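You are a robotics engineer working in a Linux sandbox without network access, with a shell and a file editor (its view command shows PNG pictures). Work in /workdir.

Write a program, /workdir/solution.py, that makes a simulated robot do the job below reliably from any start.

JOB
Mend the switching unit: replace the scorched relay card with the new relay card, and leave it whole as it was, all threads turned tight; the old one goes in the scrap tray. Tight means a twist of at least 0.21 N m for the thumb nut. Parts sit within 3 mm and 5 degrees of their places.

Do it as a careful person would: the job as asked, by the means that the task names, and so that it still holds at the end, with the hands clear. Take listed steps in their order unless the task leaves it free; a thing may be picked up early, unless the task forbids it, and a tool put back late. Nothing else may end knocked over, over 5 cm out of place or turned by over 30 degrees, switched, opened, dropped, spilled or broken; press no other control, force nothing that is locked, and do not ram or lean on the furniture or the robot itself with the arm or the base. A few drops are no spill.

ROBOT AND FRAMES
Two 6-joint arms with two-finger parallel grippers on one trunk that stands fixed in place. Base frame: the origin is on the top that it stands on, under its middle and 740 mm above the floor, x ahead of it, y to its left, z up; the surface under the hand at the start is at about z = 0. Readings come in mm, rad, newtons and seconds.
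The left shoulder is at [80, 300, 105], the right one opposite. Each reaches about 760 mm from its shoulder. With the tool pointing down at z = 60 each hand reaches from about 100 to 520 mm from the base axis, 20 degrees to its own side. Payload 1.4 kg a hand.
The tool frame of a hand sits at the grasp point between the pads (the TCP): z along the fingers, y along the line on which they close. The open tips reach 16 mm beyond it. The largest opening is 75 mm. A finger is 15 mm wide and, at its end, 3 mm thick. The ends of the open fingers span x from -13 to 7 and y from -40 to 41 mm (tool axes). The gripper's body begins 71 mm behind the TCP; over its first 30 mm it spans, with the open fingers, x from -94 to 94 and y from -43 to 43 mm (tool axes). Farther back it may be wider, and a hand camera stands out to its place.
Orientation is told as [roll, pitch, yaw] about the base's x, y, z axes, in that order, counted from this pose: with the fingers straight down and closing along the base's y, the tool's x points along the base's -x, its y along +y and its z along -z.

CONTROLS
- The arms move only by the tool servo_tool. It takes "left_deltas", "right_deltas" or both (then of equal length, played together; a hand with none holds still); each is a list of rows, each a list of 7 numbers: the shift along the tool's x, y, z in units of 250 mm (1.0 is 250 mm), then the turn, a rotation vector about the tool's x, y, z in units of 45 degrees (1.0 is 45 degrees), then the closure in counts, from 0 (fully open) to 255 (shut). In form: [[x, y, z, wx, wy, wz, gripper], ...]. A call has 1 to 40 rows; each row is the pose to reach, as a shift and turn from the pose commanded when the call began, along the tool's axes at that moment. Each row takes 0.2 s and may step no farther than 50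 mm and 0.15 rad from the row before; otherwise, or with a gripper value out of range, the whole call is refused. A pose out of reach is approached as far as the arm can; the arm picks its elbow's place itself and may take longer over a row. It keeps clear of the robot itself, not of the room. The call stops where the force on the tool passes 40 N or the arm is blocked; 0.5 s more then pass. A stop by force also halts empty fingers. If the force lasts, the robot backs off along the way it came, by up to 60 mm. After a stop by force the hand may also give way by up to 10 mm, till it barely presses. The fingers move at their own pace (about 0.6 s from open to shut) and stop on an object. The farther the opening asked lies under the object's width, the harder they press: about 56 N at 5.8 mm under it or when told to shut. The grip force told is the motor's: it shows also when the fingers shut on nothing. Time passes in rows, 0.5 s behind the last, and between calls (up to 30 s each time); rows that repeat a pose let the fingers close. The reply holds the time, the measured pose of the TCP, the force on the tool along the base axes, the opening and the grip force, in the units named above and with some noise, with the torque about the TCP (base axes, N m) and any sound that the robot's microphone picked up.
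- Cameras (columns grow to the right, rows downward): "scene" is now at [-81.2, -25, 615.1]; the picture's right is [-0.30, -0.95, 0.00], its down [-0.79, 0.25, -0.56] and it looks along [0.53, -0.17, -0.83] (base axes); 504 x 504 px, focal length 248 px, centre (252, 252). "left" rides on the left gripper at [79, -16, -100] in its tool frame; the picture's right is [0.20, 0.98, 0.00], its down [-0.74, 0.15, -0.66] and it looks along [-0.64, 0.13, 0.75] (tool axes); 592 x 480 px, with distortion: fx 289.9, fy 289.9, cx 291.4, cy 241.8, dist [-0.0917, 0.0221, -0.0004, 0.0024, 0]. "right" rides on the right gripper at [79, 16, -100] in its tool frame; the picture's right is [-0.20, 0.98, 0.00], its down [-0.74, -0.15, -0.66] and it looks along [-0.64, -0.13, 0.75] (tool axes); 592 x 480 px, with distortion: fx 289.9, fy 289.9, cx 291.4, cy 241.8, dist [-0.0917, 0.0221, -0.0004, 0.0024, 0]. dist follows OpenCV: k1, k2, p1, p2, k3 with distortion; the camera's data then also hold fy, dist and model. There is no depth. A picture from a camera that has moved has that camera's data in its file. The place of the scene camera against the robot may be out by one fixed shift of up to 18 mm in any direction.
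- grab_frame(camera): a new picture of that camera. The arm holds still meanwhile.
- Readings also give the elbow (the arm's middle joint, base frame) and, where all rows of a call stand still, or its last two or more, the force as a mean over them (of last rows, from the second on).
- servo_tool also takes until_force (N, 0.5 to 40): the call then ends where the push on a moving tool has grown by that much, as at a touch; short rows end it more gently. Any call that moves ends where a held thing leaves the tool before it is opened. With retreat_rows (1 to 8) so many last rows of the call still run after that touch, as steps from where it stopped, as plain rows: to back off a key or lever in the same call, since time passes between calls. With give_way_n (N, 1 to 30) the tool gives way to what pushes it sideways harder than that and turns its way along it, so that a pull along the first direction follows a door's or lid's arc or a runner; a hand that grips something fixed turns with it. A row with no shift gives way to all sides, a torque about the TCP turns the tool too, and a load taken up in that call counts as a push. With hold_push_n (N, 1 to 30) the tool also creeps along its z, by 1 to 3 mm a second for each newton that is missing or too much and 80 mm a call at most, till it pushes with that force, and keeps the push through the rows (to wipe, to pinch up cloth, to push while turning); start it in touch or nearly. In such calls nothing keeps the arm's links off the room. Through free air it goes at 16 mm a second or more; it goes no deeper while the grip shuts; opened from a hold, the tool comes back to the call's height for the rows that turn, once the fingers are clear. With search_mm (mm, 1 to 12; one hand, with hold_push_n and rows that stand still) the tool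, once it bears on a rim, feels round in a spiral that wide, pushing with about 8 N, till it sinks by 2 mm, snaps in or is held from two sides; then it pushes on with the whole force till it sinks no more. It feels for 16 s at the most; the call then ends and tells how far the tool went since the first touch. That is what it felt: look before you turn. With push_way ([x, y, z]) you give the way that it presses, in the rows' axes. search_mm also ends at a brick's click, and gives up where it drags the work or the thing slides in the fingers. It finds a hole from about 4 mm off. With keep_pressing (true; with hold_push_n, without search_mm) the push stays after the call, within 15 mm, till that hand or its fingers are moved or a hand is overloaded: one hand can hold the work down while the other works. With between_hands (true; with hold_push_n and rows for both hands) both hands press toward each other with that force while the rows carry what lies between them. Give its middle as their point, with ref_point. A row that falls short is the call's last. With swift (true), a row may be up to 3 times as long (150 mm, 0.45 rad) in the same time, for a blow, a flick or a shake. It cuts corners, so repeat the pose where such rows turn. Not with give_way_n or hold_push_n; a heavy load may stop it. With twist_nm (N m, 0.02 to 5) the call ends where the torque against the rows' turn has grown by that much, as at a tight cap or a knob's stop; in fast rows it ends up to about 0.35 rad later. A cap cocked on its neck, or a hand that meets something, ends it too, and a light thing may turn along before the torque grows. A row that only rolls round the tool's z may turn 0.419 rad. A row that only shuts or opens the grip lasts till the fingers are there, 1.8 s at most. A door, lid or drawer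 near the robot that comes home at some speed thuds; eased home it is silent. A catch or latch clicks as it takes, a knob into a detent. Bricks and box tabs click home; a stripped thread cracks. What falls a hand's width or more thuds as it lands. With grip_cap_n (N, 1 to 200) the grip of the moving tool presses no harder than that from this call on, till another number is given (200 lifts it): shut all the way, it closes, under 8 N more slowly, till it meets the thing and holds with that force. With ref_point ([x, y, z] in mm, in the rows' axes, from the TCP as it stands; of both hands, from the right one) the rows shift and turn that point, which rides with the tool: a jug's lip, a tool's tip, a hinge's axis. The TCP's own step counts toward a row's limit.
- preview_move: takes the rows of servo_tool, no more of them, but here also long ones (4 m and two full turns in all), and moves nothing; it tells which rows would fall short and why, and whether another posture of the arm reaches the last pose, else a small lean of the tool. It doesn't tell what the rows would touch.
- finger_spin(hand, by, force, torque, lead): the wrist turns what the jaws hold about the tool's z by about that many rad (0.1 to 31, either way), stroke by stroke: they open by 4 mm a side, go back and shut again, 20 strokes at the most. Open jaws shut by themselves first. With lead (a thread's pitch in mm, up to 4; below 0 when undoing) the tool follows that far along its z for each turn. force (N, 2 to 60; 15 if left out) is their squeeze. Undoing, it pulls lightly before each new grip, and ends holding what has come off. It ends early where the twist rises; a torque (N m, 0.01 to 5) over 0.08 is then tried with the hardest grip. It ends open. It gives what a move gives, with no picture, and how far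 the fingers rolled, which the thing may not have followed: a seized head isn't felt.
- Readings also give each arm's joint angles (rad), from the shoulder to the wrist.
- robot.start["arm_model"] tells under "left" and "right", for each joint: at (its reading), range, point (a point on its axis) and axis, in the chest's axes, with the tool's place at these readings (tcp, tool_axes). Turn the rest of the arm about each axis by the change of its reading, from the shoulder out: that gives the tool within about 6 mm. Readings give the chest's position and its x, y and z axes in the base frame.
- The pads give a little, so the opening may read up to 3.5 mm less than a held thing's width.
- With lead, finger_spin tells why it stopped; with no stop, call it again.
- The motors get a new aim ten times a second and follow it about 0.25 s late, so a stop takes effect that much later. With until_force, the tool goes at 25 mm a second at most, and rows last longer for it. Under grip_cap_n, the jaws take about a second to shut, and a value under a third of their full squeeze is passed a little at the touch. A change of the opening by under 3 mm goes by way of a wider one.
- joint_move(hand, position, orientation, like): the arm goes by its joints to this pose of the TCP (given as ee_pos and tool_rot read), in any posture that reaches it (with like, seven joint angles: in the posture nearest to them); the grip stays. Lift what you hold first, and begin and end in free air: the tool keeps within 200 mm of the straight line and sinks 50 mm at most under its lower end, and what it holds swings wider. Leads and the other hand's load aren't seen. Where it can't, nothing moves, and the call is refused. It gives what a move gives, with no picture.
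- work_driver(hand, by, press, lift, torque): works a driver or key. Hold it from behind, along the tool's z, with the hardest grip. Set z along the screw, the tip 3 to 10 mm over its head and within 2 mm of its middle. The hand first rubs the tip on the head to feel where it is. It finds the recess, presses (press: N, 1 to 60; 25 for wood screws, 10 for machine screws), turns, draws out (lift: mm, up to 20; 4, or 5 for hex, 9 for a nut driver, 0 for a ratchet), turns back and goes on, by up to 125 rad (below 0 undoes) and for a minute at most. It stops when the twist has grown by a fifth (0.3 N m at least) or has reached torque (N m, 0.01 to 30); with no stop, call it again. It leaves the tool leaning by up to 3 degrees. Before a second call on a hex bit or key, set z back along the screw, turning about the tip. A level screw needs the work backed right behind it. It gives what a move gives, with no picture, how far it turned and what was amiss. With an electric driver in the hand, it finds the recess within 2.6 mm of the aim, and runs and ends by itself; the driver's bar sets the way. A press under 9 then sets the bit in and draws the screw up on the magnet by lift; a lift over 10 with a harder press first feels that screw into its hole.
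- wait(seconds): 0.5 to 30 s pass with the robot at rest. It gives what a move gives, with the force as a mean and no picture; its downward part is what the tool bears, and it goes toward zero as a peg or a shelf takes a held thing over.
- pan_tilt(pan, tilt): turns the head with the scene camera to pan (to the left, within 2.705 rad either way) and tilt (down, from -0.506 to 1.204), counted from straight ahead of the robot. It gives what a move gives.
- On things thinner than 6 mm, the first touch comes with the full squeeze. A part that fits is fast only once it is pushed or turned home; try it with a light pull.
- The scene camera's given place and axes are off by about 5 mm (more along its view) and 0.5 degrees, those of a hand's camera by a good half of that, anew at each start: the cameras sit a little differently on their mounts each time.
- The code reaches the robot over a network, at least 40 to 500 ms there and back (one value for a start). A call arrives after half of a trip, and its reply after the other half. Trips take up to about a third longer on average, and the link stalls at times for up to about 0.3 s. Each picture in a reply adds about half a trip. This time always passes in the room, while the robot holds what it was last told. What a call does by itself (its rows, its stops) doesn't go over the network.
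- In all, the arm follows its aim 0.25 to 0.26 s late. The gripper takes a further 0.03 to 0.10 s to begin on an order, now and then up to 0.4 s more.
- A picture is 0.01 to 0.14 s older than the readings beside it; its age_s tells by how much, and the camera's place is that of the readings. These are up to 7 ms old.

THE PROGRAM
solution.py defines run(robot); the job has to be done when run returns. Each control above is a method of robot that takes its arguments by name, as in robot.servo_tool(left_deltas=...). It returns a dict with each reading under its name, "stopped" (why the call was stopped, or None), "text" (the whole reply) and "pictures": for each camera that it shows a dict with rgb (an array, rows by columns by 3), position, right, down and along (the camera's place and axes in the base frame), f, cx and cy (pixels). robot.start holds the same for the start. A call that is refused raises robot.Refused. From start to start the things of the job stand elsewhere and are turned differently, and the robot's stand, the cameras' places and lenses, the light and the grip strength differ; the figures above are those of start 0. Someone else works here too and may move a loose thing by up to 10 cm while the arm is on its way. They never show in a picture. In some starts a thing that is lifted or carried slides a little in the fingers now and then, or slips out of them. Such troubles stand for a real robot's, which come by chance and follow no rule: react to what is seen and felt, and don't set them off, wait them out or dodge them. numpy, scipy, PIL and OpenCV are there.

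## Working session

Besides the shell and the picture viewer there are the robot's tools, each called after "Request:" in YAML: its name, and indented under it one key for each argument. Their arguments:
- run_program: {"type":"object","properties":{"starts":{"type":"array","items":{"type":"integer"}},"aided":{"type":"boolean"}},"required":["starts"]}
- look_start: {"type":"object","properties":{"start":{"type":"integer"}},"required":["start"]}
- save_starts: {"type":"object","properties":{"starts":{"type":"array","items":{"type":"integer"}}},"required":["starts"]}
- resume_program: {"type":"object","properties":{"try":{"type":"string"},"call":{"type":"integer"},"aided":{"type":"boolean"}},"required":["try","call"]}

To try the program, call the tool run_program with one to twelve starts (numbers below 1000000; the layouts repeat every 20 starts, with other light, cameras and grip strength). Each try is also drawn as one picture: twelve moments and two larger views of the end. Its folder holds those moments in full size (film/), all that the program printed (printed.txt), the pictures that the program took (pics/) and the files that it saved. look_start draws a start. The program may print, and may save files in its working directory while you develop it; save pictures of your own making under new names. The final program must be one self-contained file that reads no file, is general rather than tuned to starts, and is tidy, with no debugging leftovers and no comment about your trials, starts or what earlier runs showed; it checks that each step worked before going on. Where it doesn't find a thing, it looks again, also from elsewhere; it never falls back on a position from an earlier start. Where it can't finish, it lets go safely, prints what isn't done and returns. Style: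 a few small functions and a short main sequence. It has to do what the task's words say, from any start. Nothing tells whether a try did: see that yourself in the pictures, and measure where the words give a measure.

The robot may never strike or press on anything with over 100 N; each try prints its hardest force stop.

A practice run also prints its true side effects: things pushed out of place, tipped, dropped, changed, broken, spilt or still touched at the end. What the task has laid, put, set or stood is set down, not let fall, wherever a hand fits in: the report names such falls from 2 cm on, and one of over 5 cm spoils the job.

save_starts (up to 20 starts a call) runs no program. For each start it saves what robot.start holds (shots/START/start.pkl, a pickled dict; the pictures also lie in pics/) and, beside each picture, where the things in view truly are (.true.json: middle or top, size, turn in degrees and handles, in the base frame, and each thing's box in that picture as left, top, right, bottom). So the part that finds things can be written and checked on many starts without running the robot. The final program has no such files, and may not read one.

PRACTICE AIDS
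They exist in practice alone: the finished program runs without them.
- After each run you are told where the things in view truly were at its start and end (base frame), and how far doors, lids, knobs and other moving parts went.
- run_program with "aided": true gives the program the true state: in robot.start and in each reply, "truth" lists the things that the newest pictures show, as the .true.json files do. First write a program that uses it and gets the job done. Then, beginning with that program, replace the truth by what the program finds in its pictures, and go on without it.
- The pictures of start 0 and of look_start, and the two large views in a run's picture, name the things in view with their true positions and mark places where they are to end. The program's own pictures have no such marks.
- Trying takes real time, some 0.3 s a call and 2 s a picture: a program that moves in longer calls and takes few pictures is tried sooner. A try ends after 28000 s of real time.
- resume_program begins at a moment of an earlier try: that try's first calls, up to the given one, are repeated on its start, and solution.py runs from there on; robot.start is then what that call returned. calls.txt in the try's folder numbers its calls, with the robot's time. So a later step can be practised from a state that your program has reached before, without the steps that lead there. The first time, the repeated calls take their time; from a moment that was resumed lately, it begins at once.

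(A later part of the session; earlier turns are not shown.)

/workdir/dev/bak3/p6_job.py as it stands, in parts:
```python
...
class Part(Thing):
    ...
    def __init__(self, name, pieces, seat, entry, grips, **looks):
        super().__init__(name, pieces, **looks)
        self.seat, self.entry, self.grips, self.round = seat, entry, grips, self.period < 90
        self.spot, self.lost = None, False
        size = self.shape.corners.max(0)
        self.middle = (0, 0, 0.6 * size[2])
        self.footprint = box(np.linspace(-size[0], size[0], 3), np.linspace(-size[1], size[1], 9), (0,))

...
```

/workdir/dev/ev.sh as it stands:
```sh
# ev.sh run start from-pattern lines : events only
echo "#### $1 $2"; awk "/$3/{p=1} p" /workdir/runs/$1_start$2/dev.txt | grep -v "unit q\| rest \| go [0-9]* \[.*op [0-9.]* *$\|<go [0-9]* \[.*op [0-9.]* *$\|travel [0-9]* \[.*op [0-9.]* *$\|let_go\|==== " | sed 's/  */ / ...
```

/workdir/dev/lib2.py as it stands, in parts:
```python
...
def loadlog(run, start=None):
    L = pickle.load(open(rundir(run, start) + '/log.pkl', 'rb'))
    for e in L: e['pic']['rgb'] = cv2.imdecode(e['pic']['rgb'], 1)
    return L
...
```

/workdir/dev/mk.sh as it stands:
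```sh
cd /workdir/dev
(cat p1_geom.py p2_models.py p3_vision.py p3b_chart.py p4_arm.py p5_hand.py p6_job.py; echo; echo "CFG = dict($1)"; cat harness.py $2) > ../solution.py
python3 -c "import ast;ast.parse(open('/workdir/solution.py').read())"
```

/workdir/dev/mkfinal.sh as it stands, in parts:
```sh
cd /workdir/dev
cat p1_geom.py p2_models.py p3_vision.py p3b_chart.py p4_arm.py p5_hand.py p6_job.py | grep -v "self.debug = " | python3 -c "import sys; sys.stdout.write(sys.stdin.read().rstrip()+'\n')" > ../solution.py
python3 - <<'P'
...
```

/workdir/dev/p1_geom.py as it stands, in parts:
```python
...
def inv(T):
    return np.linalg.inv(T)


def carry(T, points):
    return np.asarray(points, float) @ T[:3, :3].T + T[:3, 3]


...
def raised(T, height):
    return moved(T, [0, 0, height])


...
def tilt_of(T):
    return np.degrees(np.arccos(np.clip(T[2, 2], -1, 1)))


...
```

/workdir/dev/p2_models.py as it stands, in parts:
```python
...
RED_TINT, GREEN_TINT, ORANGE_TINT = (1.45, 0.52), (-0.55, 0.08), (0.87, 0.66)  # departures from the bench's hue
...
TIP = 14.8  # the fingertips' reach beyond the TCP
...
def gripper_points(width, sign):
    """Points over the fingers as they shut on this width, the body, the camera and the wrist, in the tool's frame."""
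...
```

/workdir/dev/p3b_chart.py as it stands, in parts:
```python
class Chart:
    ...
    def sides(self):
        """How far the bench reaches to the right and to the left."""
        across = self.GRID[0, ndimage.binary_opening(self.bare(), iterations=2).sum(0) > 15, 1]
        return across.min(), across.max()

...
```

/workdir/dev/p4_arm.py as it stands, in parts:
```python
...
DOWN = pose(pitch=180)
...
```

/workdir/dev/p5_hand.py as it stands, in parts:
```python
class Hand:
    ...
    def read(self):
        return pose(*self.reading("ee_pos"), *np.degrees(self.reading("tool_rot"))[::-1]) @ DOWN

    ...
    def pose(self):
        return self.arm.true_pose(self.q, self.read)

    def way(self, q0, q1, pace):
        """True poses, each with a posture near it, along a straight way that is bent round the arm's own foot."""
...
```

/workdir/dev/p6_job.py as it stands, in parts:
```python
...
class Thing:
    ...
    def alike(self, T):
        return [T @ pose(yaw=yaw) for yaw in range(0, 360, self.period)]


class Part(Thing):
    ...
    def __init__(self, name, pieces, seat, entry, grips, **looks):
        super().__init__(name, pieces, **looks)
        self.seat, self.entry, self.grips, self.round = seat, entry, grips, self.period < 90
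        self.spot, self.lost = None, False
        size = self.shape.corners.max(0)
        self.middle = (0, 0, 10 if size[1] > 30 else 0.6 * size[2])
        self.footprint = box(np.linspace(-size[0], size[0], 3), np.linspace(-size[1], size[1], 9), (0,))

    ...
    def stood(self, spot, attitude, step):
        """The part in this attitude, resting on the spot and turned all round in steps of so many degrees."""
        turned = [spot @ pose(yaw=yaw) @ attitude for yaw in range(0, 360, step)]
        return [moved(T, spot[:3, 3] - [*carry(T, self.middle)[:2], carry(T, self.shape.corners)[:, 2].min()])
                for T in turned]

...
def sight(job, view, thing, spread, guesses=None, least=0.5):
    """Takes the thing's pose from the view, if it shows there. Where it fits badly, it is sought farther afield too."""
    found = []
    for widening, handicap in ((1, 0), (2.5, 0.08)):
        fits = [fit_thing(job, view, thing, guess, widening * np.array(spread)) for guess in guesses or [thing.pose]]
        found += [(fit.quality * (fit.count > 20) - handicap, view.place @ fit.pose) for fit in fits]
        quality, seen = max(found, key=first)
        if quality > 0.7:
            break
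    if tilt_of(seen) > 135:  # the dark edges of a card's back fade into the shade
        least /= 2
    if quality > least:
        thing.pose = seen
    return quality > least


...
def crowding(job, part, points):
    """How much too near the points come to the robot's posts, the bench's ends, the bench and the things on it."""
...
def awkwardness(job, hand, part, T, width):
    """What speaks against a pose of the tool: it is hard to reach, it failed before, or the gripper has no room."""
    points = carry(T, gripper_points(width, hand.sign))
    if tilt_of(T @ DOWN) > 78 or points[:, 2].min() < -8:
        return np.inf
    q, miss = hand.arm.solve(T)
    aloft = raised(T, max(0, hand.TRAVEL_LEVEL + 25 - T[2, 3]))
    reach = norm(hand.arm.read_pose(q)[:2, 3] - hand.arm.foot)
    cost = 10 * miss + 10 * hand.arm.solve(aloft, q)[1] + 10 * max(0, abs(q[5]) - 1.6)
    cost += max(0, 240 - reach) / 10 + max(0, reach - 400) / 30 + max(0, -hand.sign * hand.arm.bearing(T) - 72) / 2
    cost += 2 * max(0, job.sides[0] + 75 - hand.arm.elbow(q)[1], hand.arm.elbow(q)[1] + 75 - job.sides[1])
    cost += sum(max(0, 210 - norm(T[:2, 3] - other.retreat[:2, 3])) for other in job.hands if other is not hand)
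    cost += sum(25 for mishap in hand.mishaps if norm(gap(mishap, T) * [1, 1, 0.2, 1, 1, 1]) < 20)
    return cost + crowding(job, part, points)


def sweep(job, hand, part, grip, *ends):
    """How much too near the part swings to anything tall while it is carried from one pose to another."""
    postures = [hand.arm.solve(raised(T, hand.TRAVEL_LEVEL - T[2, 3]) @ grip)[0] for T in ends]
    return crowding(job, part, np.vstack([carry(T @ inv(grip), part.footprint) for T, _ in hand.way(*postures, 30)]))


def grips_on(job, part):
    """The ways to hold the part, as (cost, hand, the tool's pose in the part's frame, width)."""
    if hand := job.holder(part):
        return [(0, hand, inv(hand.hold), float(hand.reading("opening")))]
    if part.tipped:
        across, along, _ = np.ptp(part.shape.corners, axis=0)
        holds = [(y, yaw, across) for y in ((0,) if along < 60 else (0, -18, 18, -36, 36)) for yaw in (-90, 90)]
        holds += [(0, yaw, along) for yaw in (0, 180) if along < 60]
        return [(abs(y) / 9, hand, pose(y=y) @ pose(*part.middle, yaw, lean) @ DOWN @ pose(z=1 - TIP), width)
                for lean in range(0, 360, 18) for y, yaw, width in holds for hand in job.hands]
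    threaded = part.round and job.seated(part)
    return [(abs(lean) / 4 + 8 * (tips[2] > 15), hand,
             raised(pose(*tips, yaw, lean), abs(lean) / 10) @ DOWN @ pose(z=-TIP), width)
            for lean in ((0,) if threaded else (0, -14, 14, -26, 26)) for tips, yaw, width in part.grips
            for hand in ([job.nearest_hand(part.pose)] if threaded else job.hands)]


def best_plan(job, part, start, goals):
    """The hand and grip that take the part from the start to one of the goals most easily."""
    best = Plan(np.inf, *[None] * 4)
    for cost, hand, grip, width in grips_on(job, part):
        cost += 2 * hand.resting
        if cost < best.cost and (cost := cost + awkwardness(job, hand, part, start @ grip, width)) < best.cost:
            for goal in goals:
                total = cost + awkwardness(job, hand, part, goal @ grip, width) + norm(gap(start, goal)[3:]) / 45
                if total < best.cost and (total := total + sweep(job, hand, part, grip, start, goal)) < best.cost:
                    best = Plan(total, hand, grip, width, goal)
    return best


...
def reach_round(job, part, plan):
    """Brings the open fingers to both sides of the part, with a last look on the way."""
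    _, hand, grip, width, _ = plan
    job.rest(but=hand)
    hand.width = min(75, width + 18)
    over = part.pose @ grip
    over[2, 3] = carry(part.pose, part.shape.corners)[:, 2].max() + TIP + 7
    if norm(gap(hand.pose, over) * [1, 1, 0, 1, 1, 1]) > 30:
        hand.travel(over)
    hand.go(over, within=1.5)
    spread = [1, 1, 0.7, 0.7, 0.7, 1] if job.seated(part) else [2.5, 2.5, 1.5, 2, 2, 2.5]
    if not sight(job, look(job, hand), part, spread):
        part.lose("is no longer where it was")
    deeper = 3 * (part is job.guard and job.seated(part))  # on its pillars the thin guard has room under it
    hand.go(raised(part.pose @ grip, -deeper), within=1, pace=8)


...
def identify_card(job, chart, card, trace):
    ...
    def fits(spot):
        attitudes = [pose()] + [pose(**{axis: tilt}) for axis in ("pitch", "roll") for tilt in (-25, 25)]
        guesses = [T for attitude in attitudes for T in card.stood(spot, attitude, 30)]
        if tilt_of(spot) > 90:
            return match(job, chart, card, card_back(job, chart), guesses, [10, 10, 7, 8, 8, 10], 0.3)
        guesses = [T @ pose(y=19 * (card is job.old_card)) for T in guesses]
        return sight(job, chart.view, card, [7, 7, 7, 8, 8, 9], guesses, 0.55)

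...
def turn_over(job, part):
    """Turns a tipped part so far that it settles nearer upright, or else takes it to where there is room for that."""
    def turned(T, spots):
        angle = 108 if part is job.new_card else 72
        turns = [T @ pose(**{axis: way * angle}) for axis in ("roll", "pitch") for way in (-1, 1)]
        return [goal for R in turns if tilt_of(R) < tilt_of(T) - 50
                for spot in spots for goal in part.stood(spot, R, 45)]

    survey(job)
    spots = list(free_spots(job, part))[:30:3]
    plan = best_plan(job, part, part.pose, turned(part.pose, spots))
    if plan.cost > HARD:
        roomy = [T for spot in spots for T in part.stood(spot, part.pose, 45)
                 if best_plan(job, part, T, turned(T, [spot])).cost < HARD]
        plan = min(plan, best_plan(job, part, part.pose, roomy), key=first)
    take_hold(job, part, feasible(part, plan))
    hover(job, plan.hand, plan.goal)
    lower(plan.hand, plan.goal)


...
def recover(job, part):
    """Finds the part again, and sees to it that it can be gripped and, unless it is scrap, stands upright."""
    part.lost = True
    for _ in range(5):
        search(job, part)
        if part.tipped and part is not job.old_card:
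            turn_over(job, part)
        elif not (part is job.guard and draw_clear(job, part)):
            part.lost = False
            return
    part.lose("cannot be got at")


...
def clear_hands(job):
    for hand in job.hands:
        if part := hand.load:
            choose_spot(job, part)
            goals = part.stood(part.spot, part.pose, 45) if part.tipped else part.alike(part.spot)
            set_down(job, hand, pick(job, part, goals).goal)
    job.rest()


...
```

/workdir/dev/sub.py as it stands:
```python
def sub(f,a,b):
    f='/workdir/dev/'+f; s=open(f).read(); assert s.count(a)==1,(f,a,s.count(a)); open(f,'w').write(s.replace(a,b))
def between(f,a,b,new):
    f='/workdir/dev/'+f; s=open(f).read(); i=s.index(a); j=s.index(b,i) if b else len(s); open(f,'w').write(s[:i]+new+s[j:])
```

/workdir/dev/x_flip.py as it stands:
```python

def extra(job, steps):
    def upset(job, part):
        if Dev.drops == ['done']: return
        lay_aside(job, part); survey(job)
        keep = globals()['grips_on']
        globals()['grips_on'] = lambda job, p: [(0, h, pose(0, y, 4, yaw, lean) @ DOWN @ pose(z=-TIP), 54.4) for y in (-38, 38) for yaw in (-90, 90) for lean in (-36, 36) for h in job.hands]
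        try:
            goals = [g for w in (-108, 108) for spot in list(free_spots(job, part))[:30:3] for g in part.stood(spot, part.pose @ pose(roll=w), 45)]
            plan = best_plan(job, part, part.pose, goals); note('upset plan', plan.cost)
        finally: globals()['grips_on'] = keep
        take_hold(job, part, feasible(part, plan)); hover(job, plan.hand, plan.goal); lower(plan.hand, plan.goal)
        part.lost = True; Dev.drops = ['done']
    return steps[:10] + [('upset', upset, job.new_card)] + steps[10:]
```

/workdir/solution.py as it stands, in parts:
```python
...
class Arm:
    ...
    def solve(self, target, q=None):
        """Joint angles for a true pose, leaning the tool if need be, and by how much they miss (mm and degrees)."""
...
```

```bash
cd /workdir/dev; cat > ev2.py <<'E'
import sys,re
L=open('/workdir/runs/%s_start%s/dev.txt'%tuple(sys.argv[1:3])).read().split(sys.argv[3],1)[1].splitlines()[1:]
print('##',sys.argv[2]); out=[]
for i,l in enumerate(L):
    nxt=L[i+1] if i+1<len(L) else ''
    keep='plan' in l or 'TROUBLE' in l or 'jaws<take' in l or 'stopped' in l or 'GOMISS' in l or 'fell short' in l or ('card q' in l and ('identify True' in L[i-1] or 'TROUBLE' in nxt)) or 'back_off' in nxt or (l.startswith('==== step 11') and '==== step 11' not in ''.join(out))
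    if keep:
        l=re.sub(r' d \[.*?\]|move<pass_through<| Mz \S+|new relay card|!!!! ','',l); l=re.sub(r'(?<![q\d])-?\d+\.\d*',lambda m:'%d'%round(float(m[0])),l); out.append(re.sub(r' +',' ',l).replace('[ ','[')[:105])
print(*out[:int(sys.argv[4])],sep='\n')
E
python3 ev2.py 044 207 "step 10" 17; python3 ev2.py 044 211 "step 11" 14; python3 ev2.py 044 201 "step 10" 22;  python3 ev2.py 044 204 "step 11" 16
```

```text
## 207
 plan 5 left [2 -4 27 0 -14 90 ] [438 408 0 0 0 0]
269 t464 L jaws<take_hold<pick 1 [300 441 32 -14 -15 40] F [0, 1, 1] op 27 
276 t475 L move<lower<set_down 7 [441 404 28 0 -14 90] F [-4, 0, -1] op 27 stopped in row 6 (left hand): 
277 t476 L move<lower<set_down 5 [440 404 28 0 -14 90] F [0, 0, 0] op 27 stopped in row 2 (left hand): th
upset plan 211
TROUBLE there is no safe way to move the 
 plan 16 left [-2 0 32 0 -14 0 ] [144 120 0 0 0 0]
290 t516 L jaws<take_hold<pick 1 [439 406 33 0 -14 1] F [-1, 0, 0] op 52 
298 t530 L move<lower<set_down 7 [145 120 31 0 -13 1] F [-2, 0, 0] op 52 stopped in row 5 (left hand): th
upset plan 19
 GOMISS 3 [1 2 2 0 0 0]
312 t553 R jaws<take_hold<upset 1 [140 75 16 0 -36 91] F [1, 0, 3] op 53 
320 t569 R move<lower<upset 8 [160 -51 91 1 72 -43] F [0, 0, -1] op 53 stopped in row 4 (right hand): the
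321 t570 R move<lower<upset 5 [160 -50 89 1 72 -44] F [1, 1, 0] op 53 stopped in row 5 (right hand): the 
==== step 11 put_in call 323 real 399 cpu 77
 q0.77 n136 [-154 -183 22 -180 0 -148] err [0 1 -1] true yaw 32 tilt 180
 plan 20 left [0 26 -1 180 36 -90 ] [135 122 48 72 0 78 ]
## 211
 q0.94 n161 [129 -166 21 -179 -47 27] err [0 2 -4] true yaw 207 tilt 133
TROUBLE there is no safe way to move the 
==== step 11 put_in call 361 real 588 cpu 156
 q0.72 n108 [128 -168 23 180 -48 27] err [0 0 -2 ] true yaw 207 tilt 133
TROUBLE there is no safe way to move the 
 q0.84 n139 [131 -168 21 179 -46 27] err [2 0 -4] true yaw 207 tilt 133
TROUBLE there is no safe way to move the 
TROUBLE the is nowhere to be seen
 q0.90 n135 [128 -166 21 -180 -47 26] err [0 1 -4] true yaw 207 tilt 133
TROUBLE there is no safe way to move the 
 q0.54 n96 [128 -169 24 -176 -46 26] err [0 0 -1] true yaw 207 tilt 133
TROUBLE there is no safe way to move the 
 q0.90 n159 [129 -169 21 180 -47 27] err [1 -1 -4] true yaw 207 tilt 133
TROUBLE there is no safe way to move the 
## 201
 plan 10 left [2 4 27 0 -14 -90 ] [228 312 0 0 0 0]
259 t492 L jaws<take_hold<pick 1 [389 291 32 -5 -10 -54] F [1, 0, 1] op 27 
267 t504 L move<lower<set_down 8 [230 314 29 0 -13 -89] F [0, 0, 1] op 27 stopped in row 7 (left hand): t
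upset plan 64
273 t520 L travel 14 [234 356 130 -5 30 79] F [0, -1, 0] op 72 stopped in row 14 (left hand): the arm was
TROUBLE the left hand was held up on its way
 plan 6 left [2 0 26 0 0 -90 ] [420 228 0 0 0 0]
 q0.21 n91 [-98 288 -1 -1 0 -1] err [-2 -81 0 ] true yaw -2 tilt 0
TROUBLE the is no longer where it was
 q0.78 n397 [-97 371 0 1 0 -2] err [-1 1 0] true yaw -2 tilt 0
 plan 5 left [2 0 26 0 0 90 ] [420 228 0 0 0 0]
297 t579 L jaws<take_hold<pick 1 [229 384 25 0 0 88] F [0, 0, 0] op 27 
304 t591 L move<lower<set_down 7 [422 229 26 0 1 90] F [0, -1, 1] op 27 stopped in row 6 (left hand): the
upset plan 7
318 t620 L jaws<take_hold<upset 1 [417 275 17 0 36 90 ] F [-1, 0, 2] op 53 
==== step 11 put_in call 328 real 438 cpu 71
 q0.94 n154 [102 114 24 178 -45 -126] err [0 0 -2] true yaw 53 tilt 133
TROUBLE there is no safe way to move the 
 q0.58 n85 [102 111 22 -167 -27 -127] err [5 -2 -5] true yaw 53 tilt 133
 plan 460 left [0 -22 -3 -180 -18 -90 ] [410 322 38 -130 75 -117]
 plan 15 left [0 -32 -3 -180 18 -90 ] [415 325 30 -167 -27 -37]
 GOMISS 3 [1 1 -2 0 0 0]
## 204
 q0.68 n108 [129 319 25 179 0 -28] err [-2 1 -4 ] true yaw 153 tilt 133
 plan 59 left [0 26 -1 180 -36 90 ] [100 -112 47 71 0 -28]
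 plan 15 left [0 -14 -3 180 -18 90 ] [144 -120 24 179 0 107]
417 t934 L jaws<take_hold<turn_over 1 [392 244 44 0 20 -117] F [-2, 0, 8] op 23 
TROUBLE the left hand did not get hold of the 
==== step 11 put_in call 419 real 880 cpu 322
 q0.88 n243 [124 325 26 -180 -48 -28] err [0 -1 1] true yaw 153 tilt 133
TROUBLE there is no safe way to move the 
 q0.74 n121 [129 320 16 180 -25 -28] err [2 -4 -12] true yaw 153 tilt 133
TROUBLE there is no safe way to move the 
 q0.76 n107 [127 322 23 180 -26 -28] err [0 -2 -5] true yaw 153 tilt 133
 plan 64 left [0 44 -1 180 36 -90 ] [306 316 55 72 -26 152]
 plan 749 right [0 26 -1 180 36 -90 ] [375 -417 26 180 -26 -42]
444 t1107 L go 4 [357 196 40 -50 -26 89] F [1, 0, -2] op 75 stopped in row 4 (left hand): the force on th
TROUBLE the left hand was held up on its way
 q0.92 n162 [124 323 22 179 -47 -27] err [0 -3 -2] true yaw 153 tilt 133
```

```bash
cd /workdir/dev; sh ev.sh 044 207 "step 11" 40 | grep -A5 "jaws<take" | cut -c1-170 | head -8; grep -h "the arm was" ../runs/044_start20[17]/dev.txt | sed 's/.*stopped/stopped/' | cut -c1-330;  python3 ev2.py 044 204 "step 10" 30 | grep -B2 "slipped" | head -7
```

```text
337 t621 L jaws<take_hold<turn_over 1 [181.8 -47.5 23.1 -0.6 -35.9 -57.2] op 53.1 
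338 PIC 67 left look<take_hold<turn_over<recover
 new relay card q0.64 n130 [-150.9 -186.1 22.3 179.8 -0.4 -147.7] d [0.5 -0.5 0 0 -0.1 0.4] err [3 -1.2 -0.3] true yaw 32.0 tilt 180
 new relay card q0.66 n135 [-150.6 -186.5 22.1 179.9 -0.3 -147.5] d [0.9 -0.8 -0.1 0 -0.2 0.6] err [3.4 -1.5 -0.5] true yaw 32.0 tilt 180
341 t629 L travel 30 [147.2 63.1 178.1 38.9 24.8 -129 ] op 53.1 left hand out of reach, approached as far as the arm can: row 23 (row 23: the arm would meet the robot's b
!!!! TROUBLE the left hand was held up on its way
stopped in row 14 (left hand): the arm was blocked; the commanded pose is now the measured one
297 t604 L jaws<take_hold<upset 1 [144 -76 15 0 -36 -90] F [0, 2, 0] op 53 
301 t611 L travel 25 [150 -68 198 4 -36 -92] F [0, 0, -1] op 0 stopped in row 8 (left hand): the held thi
TROUBLE the slipped out of the fingers
--
349 t741 L jaws<take_hold<pick 1 [408 262 27 0 -14 -101] F [0, 0, 2] op 27 
353 t747 L travel 26 [386 225 134 0 -13 -100] F [-2, 1, -2] op 0 stopped in row 7 (left hand): the held t
TROUBLE the slipped out of the fingers
```

```bash
cd /workdir/dev; cat > e13.py <<'E'
from sub import *
f='p6_job.py'
sub(f,"    if tilt_of(seen) > 135:  #","    if tilt_of(seen) > 110:  #")
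sub(f,'''    """How much too near the part swings to anything tall while it is carried from one pose to another."""
''','''    """How much too near the part, and a gripper that turns it over, swing to anything tall between two poses."""
''')
sub(f,"""    return crowding(job, part, np.vstack([carry(T @ inv(grip), part.footprint) for T, _ in hand.way(*postures, 30)]))
""","""    points = np.vstack([carry(inv(grip), part.footprint)] + [gripper_points(0, hand.sign)] * int(part.tipped))
    return crowding(job, part, np.vstack([carry(T, points) for T, _ in hand.way(*postures, 30)]))
""")
between(f,"    if part.tipped:\n        across","    threaded = ",'''    if part.tipped:
        return [(abs(tips[1, 3]) / 9, hand, tips @ DOWN @ pose(z=1 - TIP), width)
                for tips, width in odd_holds(part) for hand in job.hands]
''')
sub(f,"def grips_on(job",'''def odd_holds(part):
    """Poses of the fingertips, with the width there, from all sides. A card is held by its board's edges or rim."""
    leans = range(0, 360, 18)
    if part.tint != ORANGE_TINT:
        return [(pose(*part.middle, yaw, lean), width)
                for lean in leans for _, yaw, width in part.grips if yaw % 90 == 0]
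    places = [(y, yaw) for y in (0, -18, 18, -36, 36) for yaw in (-90, 90)]
    by_rim = [(pose(18 * side, y, 3.7, pitch=90 * side) @ pose(yaw=yaw), 7.3) for side in (-1, 1) for y, yaw in places]
    return by_rim + [(pose(0, y, 10, yaw, lean), 54.4) for lean in leans for y, yaw in places]


def grips_on(job''')
sub(f,"(0, 0, 10 if size[1] > 30 else 0.6 * size[2])","(0, 0, 0.6 * size[2])")
sub(f,"""        if cost < best.cost and (cost := cost + awkwardness(job, hand, part, start @ grip, width)) < best.cost:
""","""        if cost < best.cost and not hand.load:
            cost += awkwardness(job, hand, part, start @ grip, width)
        if cost < best.cost:
""")
sub(f,"""    over[2, 3] = carry(part.pose, part.shape.corners)[:, 2].max() + TIP + 7
""","""    rise = carry(part.pose, part.shape.corners)[:, 2].max() + TIP + 7 - over[2, 3]
    over = over @ pose(z=rise / over[2, 2]) if tilt_of(part.pose) > 15 else raised(over, rise)
""")
sub(f,"""        attitudes = [pose()] + [pose(**{axis: tilt}) for axis in ("pitch", "roll") for tilt in (-25, 25)]
        guesses = [T for""","""        attitudes = [pose(pitch=tilt) for tilt in (0, -25, 25, -47, 47)] + [pose(roll=tilt) for tilt in (-25, 25)]
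        guesses = [T for""")
sub(f,"""        angle = 108 if part is job.new_card else 72
        turns = [T @ pose(**{axis: way * angle}) for axis in ("roll", "pitch") for way in (-1, 1)]
""","""        angles = {"roll": 108, "pitch": 90} if part.tint == ORANGE_TINT else {"roll": 72, "pitch": 72}
        turns = [T @ pose(**{axis: way * angle}) for axis, angle in angles.items() for way in (-1, 1)]
""")
sub(f,"        if part.tipped and part is not job.old_card:","        if part.tipped and not (part is job.old_card and tilt_of(part.pose) > 150):")
sub(f,"""            goals = part.stood(part.spot, part.pose, 45) if part.tipped else part.alike(part.spot)
""","""            hanging = DOWN @ hand.hold
            goals = part.stood(part.spot, hanging, 45) if tilt_of(hanging) > 40 else part.alike(part.spot)
""")
sub(f,"roomy = [T for spot in spots for T in","roomy = [T for spot in spots[::2] for T in")
E
python3 e13.py && sh mkfinal.sh && sh mk.sh "stop=12" x_flip.py
```

```text
once: ['run']
1514 lines; longest 120 ; over 120: 0 ; longest fn [(19, 'screw_on'), (20, '__init__'), (20, 'solve'), (21, '__init__')]
```

Request:
run_program:
  starts: [201,204,207,211,213,219]
  aided: true

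```text
start 201: the program ran to its end; ended at 739 s after 381 calls; force stops 0; side effects: none; picture: runs/045_start201/film.png
truly, at the start (base frame, mm): relay card middle [403.0, 280.0, 17.0], turned -56.0 degrees; clear guard middle [338.0, 8.0, 68.0], turned -90.0 degrees; link plug middle [338.0, 60.0, 50.0], turned -90.0 degrees; thumb nut middle [338.0, 106.0, 79.0], turned -90.0 degrees; link plug middle [338.0, -44.0, 50.0], turned -90.0 degrees; thumb nut middle [338.0, -90.0, 79.0], turned -90.0 degrees; scorched relay card middle [338.0, 8.0, 41.0], turned -90.0 degrees; scrap tray top [200.0, -209.0, 4.0], turned -98.0 degrees; scrap tray middle [200.0, -209.0, 15.0], turned -98.0 degrees; leaflet middle [577.0, -123.0, 133.0], turned -97.0 degrees
truly, at the end (base frame, mm): relay card middle [338.0, 8.0, 41.0], turned -90.0 degrees; clear guard middle [224.0, 29.0, 4.0], turned -90.0 degrees; link plug middle [294.0, 187.0, 13.0], turned -90.0 degrees; thumb nut middle [241.0, 197.0, 8.0], turned 48.0 degrees; link plug middle [410.0, -176.0, 13.0], turned -90.0 degrees; thumb nut middle [337.0, -176.0, 8.0], turned -55.0 degrees; scorched relay card middle [200.0, -210.0, 15.0], turned -98.0 degrees; scrap tray top [200.0, -209.0, 4.0], turned -98.0 degrees; scrap tray middle [200.0, -209.0, 15.0], turned -98.0 degrees; leaflet middle [577.0, -123.0, 133.0], turned -97.0 degrees
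Mishap: the left hand was held up on its way.
Mishap: the left hand was held up on its way.
Mishap: the left hand was held up on its way.
The switching unit is mended.
calls 381 pics 78 real 497 cpu 93 last step 12

start 204: the program ran to its end; ended at 1253 s after 541 calls; force stops 0; side effects: none; picture: runs/045_start204/film.png
truly, at the start (base frame, mm): relay card middle [296.0, 238.0, 13.0], turned 103.0 degrees; clear guard middle [238.0, -92.0, 68.0], turned -90.0 degrees; link plug middle [238.0, -40.0, 50.0], turned -90.0 degrees; thumb nut middle [238.0, 6.0, 79.0], turned -90.0 degrees; link plug middle [238.0, -144.0, 50.0], turned -90.0 degrees; thumb nut middle [238.0, -190.0, 79.0], turned -90.0 degrees; scorched relay card middle [238.0, -92.0, 41.0], turned -90.0 degrees; scrap tray middle [191.0, -411.0, 15.0], turned -92.0 degrees; leaflet middle [448.0, -72.0, 133.0], turned -100.0 degrees
truly, at the end (base frame, mm): relay card middle [238.0, -93.0, 41.0], turned -90.0 degrees; clear guard middle [136.0, 84.0, 4.0], turned -90.0 degrees; link plug middle [315.0, 83.0, 13.0], turned -90.0 degrees; thumb nut middle [207.0, 85.0, 8.0], turned 35.0 degrees; link plug middle [231.0, -276.0, 13.0], turned -90.0 degrees; thumb nut middle [305.0, -312.0, 8.0], turned -171.0 degrees; scorched relay card middle [191.0, -411.0, 15.0], turned -92.0 degrees; scrap tray top [191.0, -411.0, 4.0], turned -92.0 degrees; scrap tray middle [191.0, -411.0, 15.0], turned -92.0 degrees; leaflet middle [448.0, -72.0, 133.0], turned -100.0 degrees
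Mishap: the new relay card is no longer where it was.
Mishap: there is no safe way to move the new relay card.
Mishap: the left hand was held up on its way.
Mishap: the new relay card does not lie right between the fingers.
The switching unit is mended.
calls 541 pics 119 real 973 cpu 303 last step 12

start 207: the program ran to its end; ended at 782 s after 404 calls; force stops 0; side effects: none; picture: runs/045_start207/film.png
truly, at the start (base frame, mm): relay card middle [299.0, 432.0, 17.0], turned -144.0 degrees; clear guard middle [338.0, 108.0, 68.0], turned -90.0 degrees; link plug middle [338.0, 160.0, 50.0], turned -90.0 degrees; thumb nut middle [338.0, 206.0, 79.0], turned -90.0 degrees; link plug middle [338.0, 56.0, 50.0], turned -90.0 degrees; thumb nut middle [338.0, 10.0, 79.0], turned -90.0 degrees; scorched relay card middle [338.0, 108.0, 41.0], turned -90.0 degrees; scrap tray top [332.0, -217.0, 4.0], turned -97.0 degrees; scrap tray middle [332.0, -217.0, 15.0], turned -97.0 degrees; leaflet middle [545.0, 100.0, 133.0], turned -85.0 degrees
truly, at the end (base frame, mm): relay card middle [337.0, 108.0, 41.0], turned -90.0 degrees; clear guard middle [220.0, 112.0, 4.0], turned -90.0 degrees; link plug middle [222.0, 352.0, 13.0], turned -90.0 degrees; thumb nut middle [266.0, 291.0, 8.0], turned 53.0 degrees; link plug middle [293.0, -83.0, 13.0], turned -90.0 degrees; thumb nut middle [224.0, -58.0, 8.0], turned 24.0 degrees; scorched relay card middle [345.0, -246.0, 15.0], turned -100.0 degrees; scrap tray top [344.0, -240.0, 4.0], turned -99.0 degrees; scrap tray middle [344.0, -240.0, 15.0], turned -99.0 degrees
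Mishap: there is no safe way to move the new relay card.
The switching unit is mended.
calls 404 pics 85 real 691 cpu 207 last step 12

start 211: the program ran to its end; ended at 1063 s after 513 calls; force stops 0; side effects: none; picture: runs/045_start211/film.png
truly, at the start (base frame, mm): relay card middle [206.0, 112.0, 18.0], turned -163.0 degrees; clear guard middle [238.0, -92.0, 68.0], turned -90.0 degrees; link plug middle [238.0, -40.0, 50.0], turned -90.0 degrees; thumb nut middle [238.0, 6.0, 79.0], turned -90.0 degrees; link plug middle [238.0, -144.0, 50.0], turned -90.0 degrees; thumb nut middle [238.0, -190.0, 79.0], turned -90.0 degrees; scorched relay card middle [238.0, -92.0, 41.0], turned -90.0 degrees; scrap tray top [309.0, -384.0, 4.0], turned -71.0 degrees; scrap tray middle [309.0, -384.0, 15.0], turned -71.0 degrees; leaflet middle [476.0, -29.0, 133.0], turned -75.0 degrees
truly, at the end (base frame, mm): relay card middle [144.0, 115.0, 11.0], turned -90.0 degrees; clear guard middle [136.0, -100.0, 4.0], turned -90.0 degrees; link plug middle [351.0, -100.0, 13.0], turned -90.0 degrees; thumb nut middle [328.0, 209.0, 8.0], turned 94.0 degrees; link plug middle [256.0, -270.0, 13.0], turned -120.0 degrees; thumb nut middle [358.0, -185.0, 8.0], turned 37.0 degrees; scorched relay card middle [308.0, -384.0, 15.0], turned 108.0 degrees; scrap tray top [309.0, -384.0, 4.0], turned -71.0 degrees; scrap tray middle [309.0, -384.0, 15.0], turned -71.0 degrees; leaflet middle [476.0, -29.0, 133.0], turned -75.0 degrees
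Mishap: the new relay card is no longer where it was.
Mishap: the left hand was held up on its way.
Mishap: the new relay card does not lie right between the fingers.
Mishap: the left hand was held up on its way.
Mishap: the new relay card does not lie right between the fingers.
Mishap: there is no safe way to move the new relay card.
Mishap: the new relay card does not lie right between the fingers.
Mishap: the left hand was held up on its way.
Not done: upset; putting in the new relay card; finding the unit, the tray and the new card
calls 513 pics 117 real 763 cpu 191 last step 10

start 213: the program ran to its end; ended at 694 s after 349 calls; force stops 0; side effects: none; picture: runs/045_start213/film.png
truly, at the start (base frame, mm): relay card middle [277.0, 339.0, 17.0], turned 153.0 degrees; clear guard middle [338.0, 8.0, 68.0], turned -90.0 degrees; link plug middle [338.0, 60.0, 50.0], turned -90.0 degrees; thumb nut middle [338.0, 106.0, 79.0], turned -90.0 degrees; link plug middle [338.0, -44.0, 50.0], turned -90.0 degrees; thumb nut middle [338.0, -90.0, 79.0], turned -90.0 degrees; scorched relay card middle [338.0, 8.0, 41.0], turned -90.0 degrees; scrap tray top [404.0, -255.0, 4.0], turned -83.0 degrees; scrap tray middle [404.0, -255.0, 15.0], turned -83.0 degrees; leaflet middle [610.0, -33.0, 133.0], turned -96.0 degrees
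truly, at the end (base frame, mm): relay card middle [338.0, 8.0, 41.0], turned -90.0 degrees; clear guard middle [225.0, 9.0, 4.0], turned -90.0 degrees; link plug middle [239.0, 251.0, 13.0], turned -90.0 degrees; thumb nut middle [239.0, 179.0, 8.0], turned 53.0 degrees; link plug middle [281.0, -221.0, 13.0], turned -90.0 degrees; thumb nut middle [234.0, -159.0, 8.0], turned 36.0 degrees; scorched relay card middle [404.0, -254.0, 15.0], turned -84.0 degrees; scrap tray top [404.0, -255.0, 4.0], turned -83.0 degrees; scrap tray middle [404.0, -255.0, 15.0], turned -83.0 degrees
The switching unit is mended.
calls 349 pics 71 real 456 cpu 84 last step 12

start 219: the program ran to its end; ended at 843 s after 400 calls; force stops 0; side effects: none; picture: runs/045_start219/film.png
truly, at the start (base frame, mm): relay card middle [363.0, 238.0, 13.0], turned -179.0 degrees; clear guard middle [288.0, -42.0, 68.0], turned -90.0 degrees; link plug middle [288.0, 10.0, 50.0], turned -90.0 degrees; thumb nut middle [288.0, 56.0, 79.0], turned -90.0 degrees; link plug middle [288.0, -94.0, 50.0], turned -90.0 degrees; thumb nut middle [288.0, -140.0, 79.0], turned -90.0 degrees; scorched relay card middle [288.0, -42.0, 41.0], turned -90.0 degrees; scrap tray top [389.0, -363.0, 4.0], turned -94.0 degrees; scrap tray middle [389.0, -363.0, 15.0], turned -94.0 degrees; leaflet middle [519.0, -34.0, 133.0], turned -98.0 degrees
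truly, at the end (base frame, mm): relay card middle [287.0, -42.0, 41.0], turned -90.0 degrees; clear guard middle [177.0, -41.0, 4.0], turned -90.0 degrees; link plug middle [362.0, 139.0, 13.0], turned -90.0 degrees; thumb nut middle [219.0, 140.0, 8.0], turned 59.0 degrees; link plug middle [294.0, -234.0, 13.0], turned -90.0 degrees; thumb nut middle [228.0, -235.0, 8.0], turned 37.0 degrees; scorched relay card middle [387.0, -364.0, 15.0], turned -94.0 degrees; scrap tray top [389.0, -363.0, 4.0], turned -94.0 degrees; scrap tray middle [389.0, -363.0, 15.0], turned -94.0 degrees; leaflet middle [519.0, -34.0, 133.0], turned -98.0 degrees
Mishap: the scorched relay card slipped out of the fingers.
The switching unit is mended.
calls 400 pics 84 real 789 cpu 297 last step 12
```

```bash
cd /workdir/dev; python3 - <<'E'
from lib2 import *
last=None
for i,e in enumerate(loadlog(45,207)):
    t=next((t['centre'] for t in e['truth'] or [] if t['name']=='scrap tray' and 'centre' in t),last)
    if t!=last: print(i,e['tag'][:50],t)
    last=t
E
for s in 201 207 204; do python3 ev2.py 045 $s "step 11" 16 | grep -v "move<lower\|step 11"; done;  python3 ev2.py 045 219 "step 9" 10 | grep -v "move<lower"
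```

```text
0 survey<charts<<genexpr><find [332.0, -217.0, 15.0]
63 survey<charts<search<search [339.0, -243.0, 15.0]
75 survey<charts<search<search [344.0, -240.0, 15.0]
## 201
 q0.93 n160 [109 103 22 180 -1 -150 ] err [1 1 -1 ] true yaw 30 tilt 180
 plan 24 left [0 26 -1 180 36 -90 ] [419 312 48 72 -1 30]
 GOMISS 4 [1 -1 3 0 0 0]
336 t647 L jaws<take_hold<turn_over 1 [420 139 24 -1 -36 -60] F [0, 1, 0] op 53 
347 t669 L rest 24 [395 333 118 10 73 128] F [0, -1, 0] op 69 stopped in row 4 (left hand): the arm was b
TROUBLE the left hand was held up on its way
349 t673 L rest 23 [341 329 168 -20 49 76] F [2, 1, 0] op 69 stopped in row 12 (left hand): the arm was b
TROUBLE the left hand was held up on its way
 q0.83 n396 [83 316 -1 0 -1 34] err [-1 0 0] true yaw 34 tilt 0
 plan 4 left [2 4 27 0 -14 -90 ] [324 15 30 0 0 0]
362 t712 L jaws<take_hold<pick 1 [408 334 25 0 -14 -56] F [2, 0, 1] op 27 
## 207
 q0.96 n160 [-162 -165 20 180 0 -136] err [0 1 -2] true yaw 43 tilt 180
 plan 98 left [0 26 -1 180 36 -90 ] [429 418 48 72 0 44 ]
 plan 20 right [0 10 -1 -180 36 90 ] [132 144 24 180 0 -151 ]
332 t629 R jaws<take_hold<turn_over 1 [176 -41 24 0 -36 133] F [2, -1, 2] op 53 
 q0.99 n174 [-210 26 22 180 -2 -151] err [0 0 -1] true yaw 29 tilt 180
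 plan 14 right [0 -26 -1 -180 36 90 ] [165 -57 48 -72 -2 44]
356 t693 R jaws<take_hold<turn_over 1 [144 121 23 1 -36 118] F [0, 0, 2] op 53 
 GOMISS 9 [-2 -2 -8 0 1 0]
 q0.92 n507 [-157 -191 -1 0 -1 32] err [1 0 0] true yaw 32 tilt 0
 plan 6 left [2 4 27 0 -14 -90 ] [345 118 30 0 0 0]
381 t754 L jaws<take_hold<pick 1 [190 -72 25 0 -14 -57] F [0, -1, 0] op 27 
## 204
 q0.93 n157 [36 385 23 -180 -2 -43] err [1 0 1] true yaw 137 tilt 180
 plan 14 left [0 44 -1 180 -36 90 ] [416 261 49 72 -2 47]
490 t1158 L jaws<take_hold<turn_over 1 [258 263 23 1 36 -132] F [1, -2, 0] op 53 
 q0.95 n418 [152 362 2 0 -1 56 ] err [1 1 2] true yaw 56 tilt 0
 plan 6 left [2 4 27 0 -14 -90 ] [252 -92 30 0 0 0]
 GOMISS 3 [2 -1 2 0 0 0]
515 t1217 L jaws<take_hold<pick 1 [403 274 26 1 -14 -35] F [1, 0, 0] op 27 
## 219
 plan scorched relay card 0 right [2 0 26 0 0 90 ] [391 -376 4 0 0 -2]
241 t449 R jaws<take_hold<pick 1 [288 -49 56 0 0 90] F [-2, -2, 1] op 27 
TROUBLE the scorched relay card slipped out of the fingers
 scorched relay card q0.89 n316 [-1 0 28 0 1 0] err [-1 0 -1] true yaw 0 tilt 0
 plan scorched relay card 0 right [2 0 26 0 0 90 ] [391 -376 4 0 0 -2]
264 t500 R jaws<take_hold<pick 1 [288 -48 55 0 -1 91] F [2, 0, 1] op 27 
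 plan 3 left [2 0 26 0 0 90 ] [342 360 0 0 0 0]
291 t555 L jaws<take_hold<pick 1 [360 230 25 0 1 1] F [1, -1, 0] op 27 
```

```bash
cd /workdir/dev; cat > e14.py <<'E'
from sub import *
f='p6_job.py'
sub(f,"""    q, miss = hand.arm.solve(T)
    aloft =""","""    if tilt_of(T @ DOWN) > 50:  # a tool held nearly level needs room to back out
        points = np.linspace(points, points - 70 * T[:3, 2], 8).reshape(-1, 3)
    q, miss = hand.arm.solve(T)
    aloft =""")
E
python3 e14.py && sh mkfinal.sh && cp ../solution.py final_v4.py && sh mk.sh "anydrop=[(9,),(10,)]"
```

```text
once: ['run']
1516 lines; longest 120 ; over 120: 0 ; longest fn [(19, 'screw_on'), (20, '__init__'), (20, 'solve'), (21, '__init__')]
```

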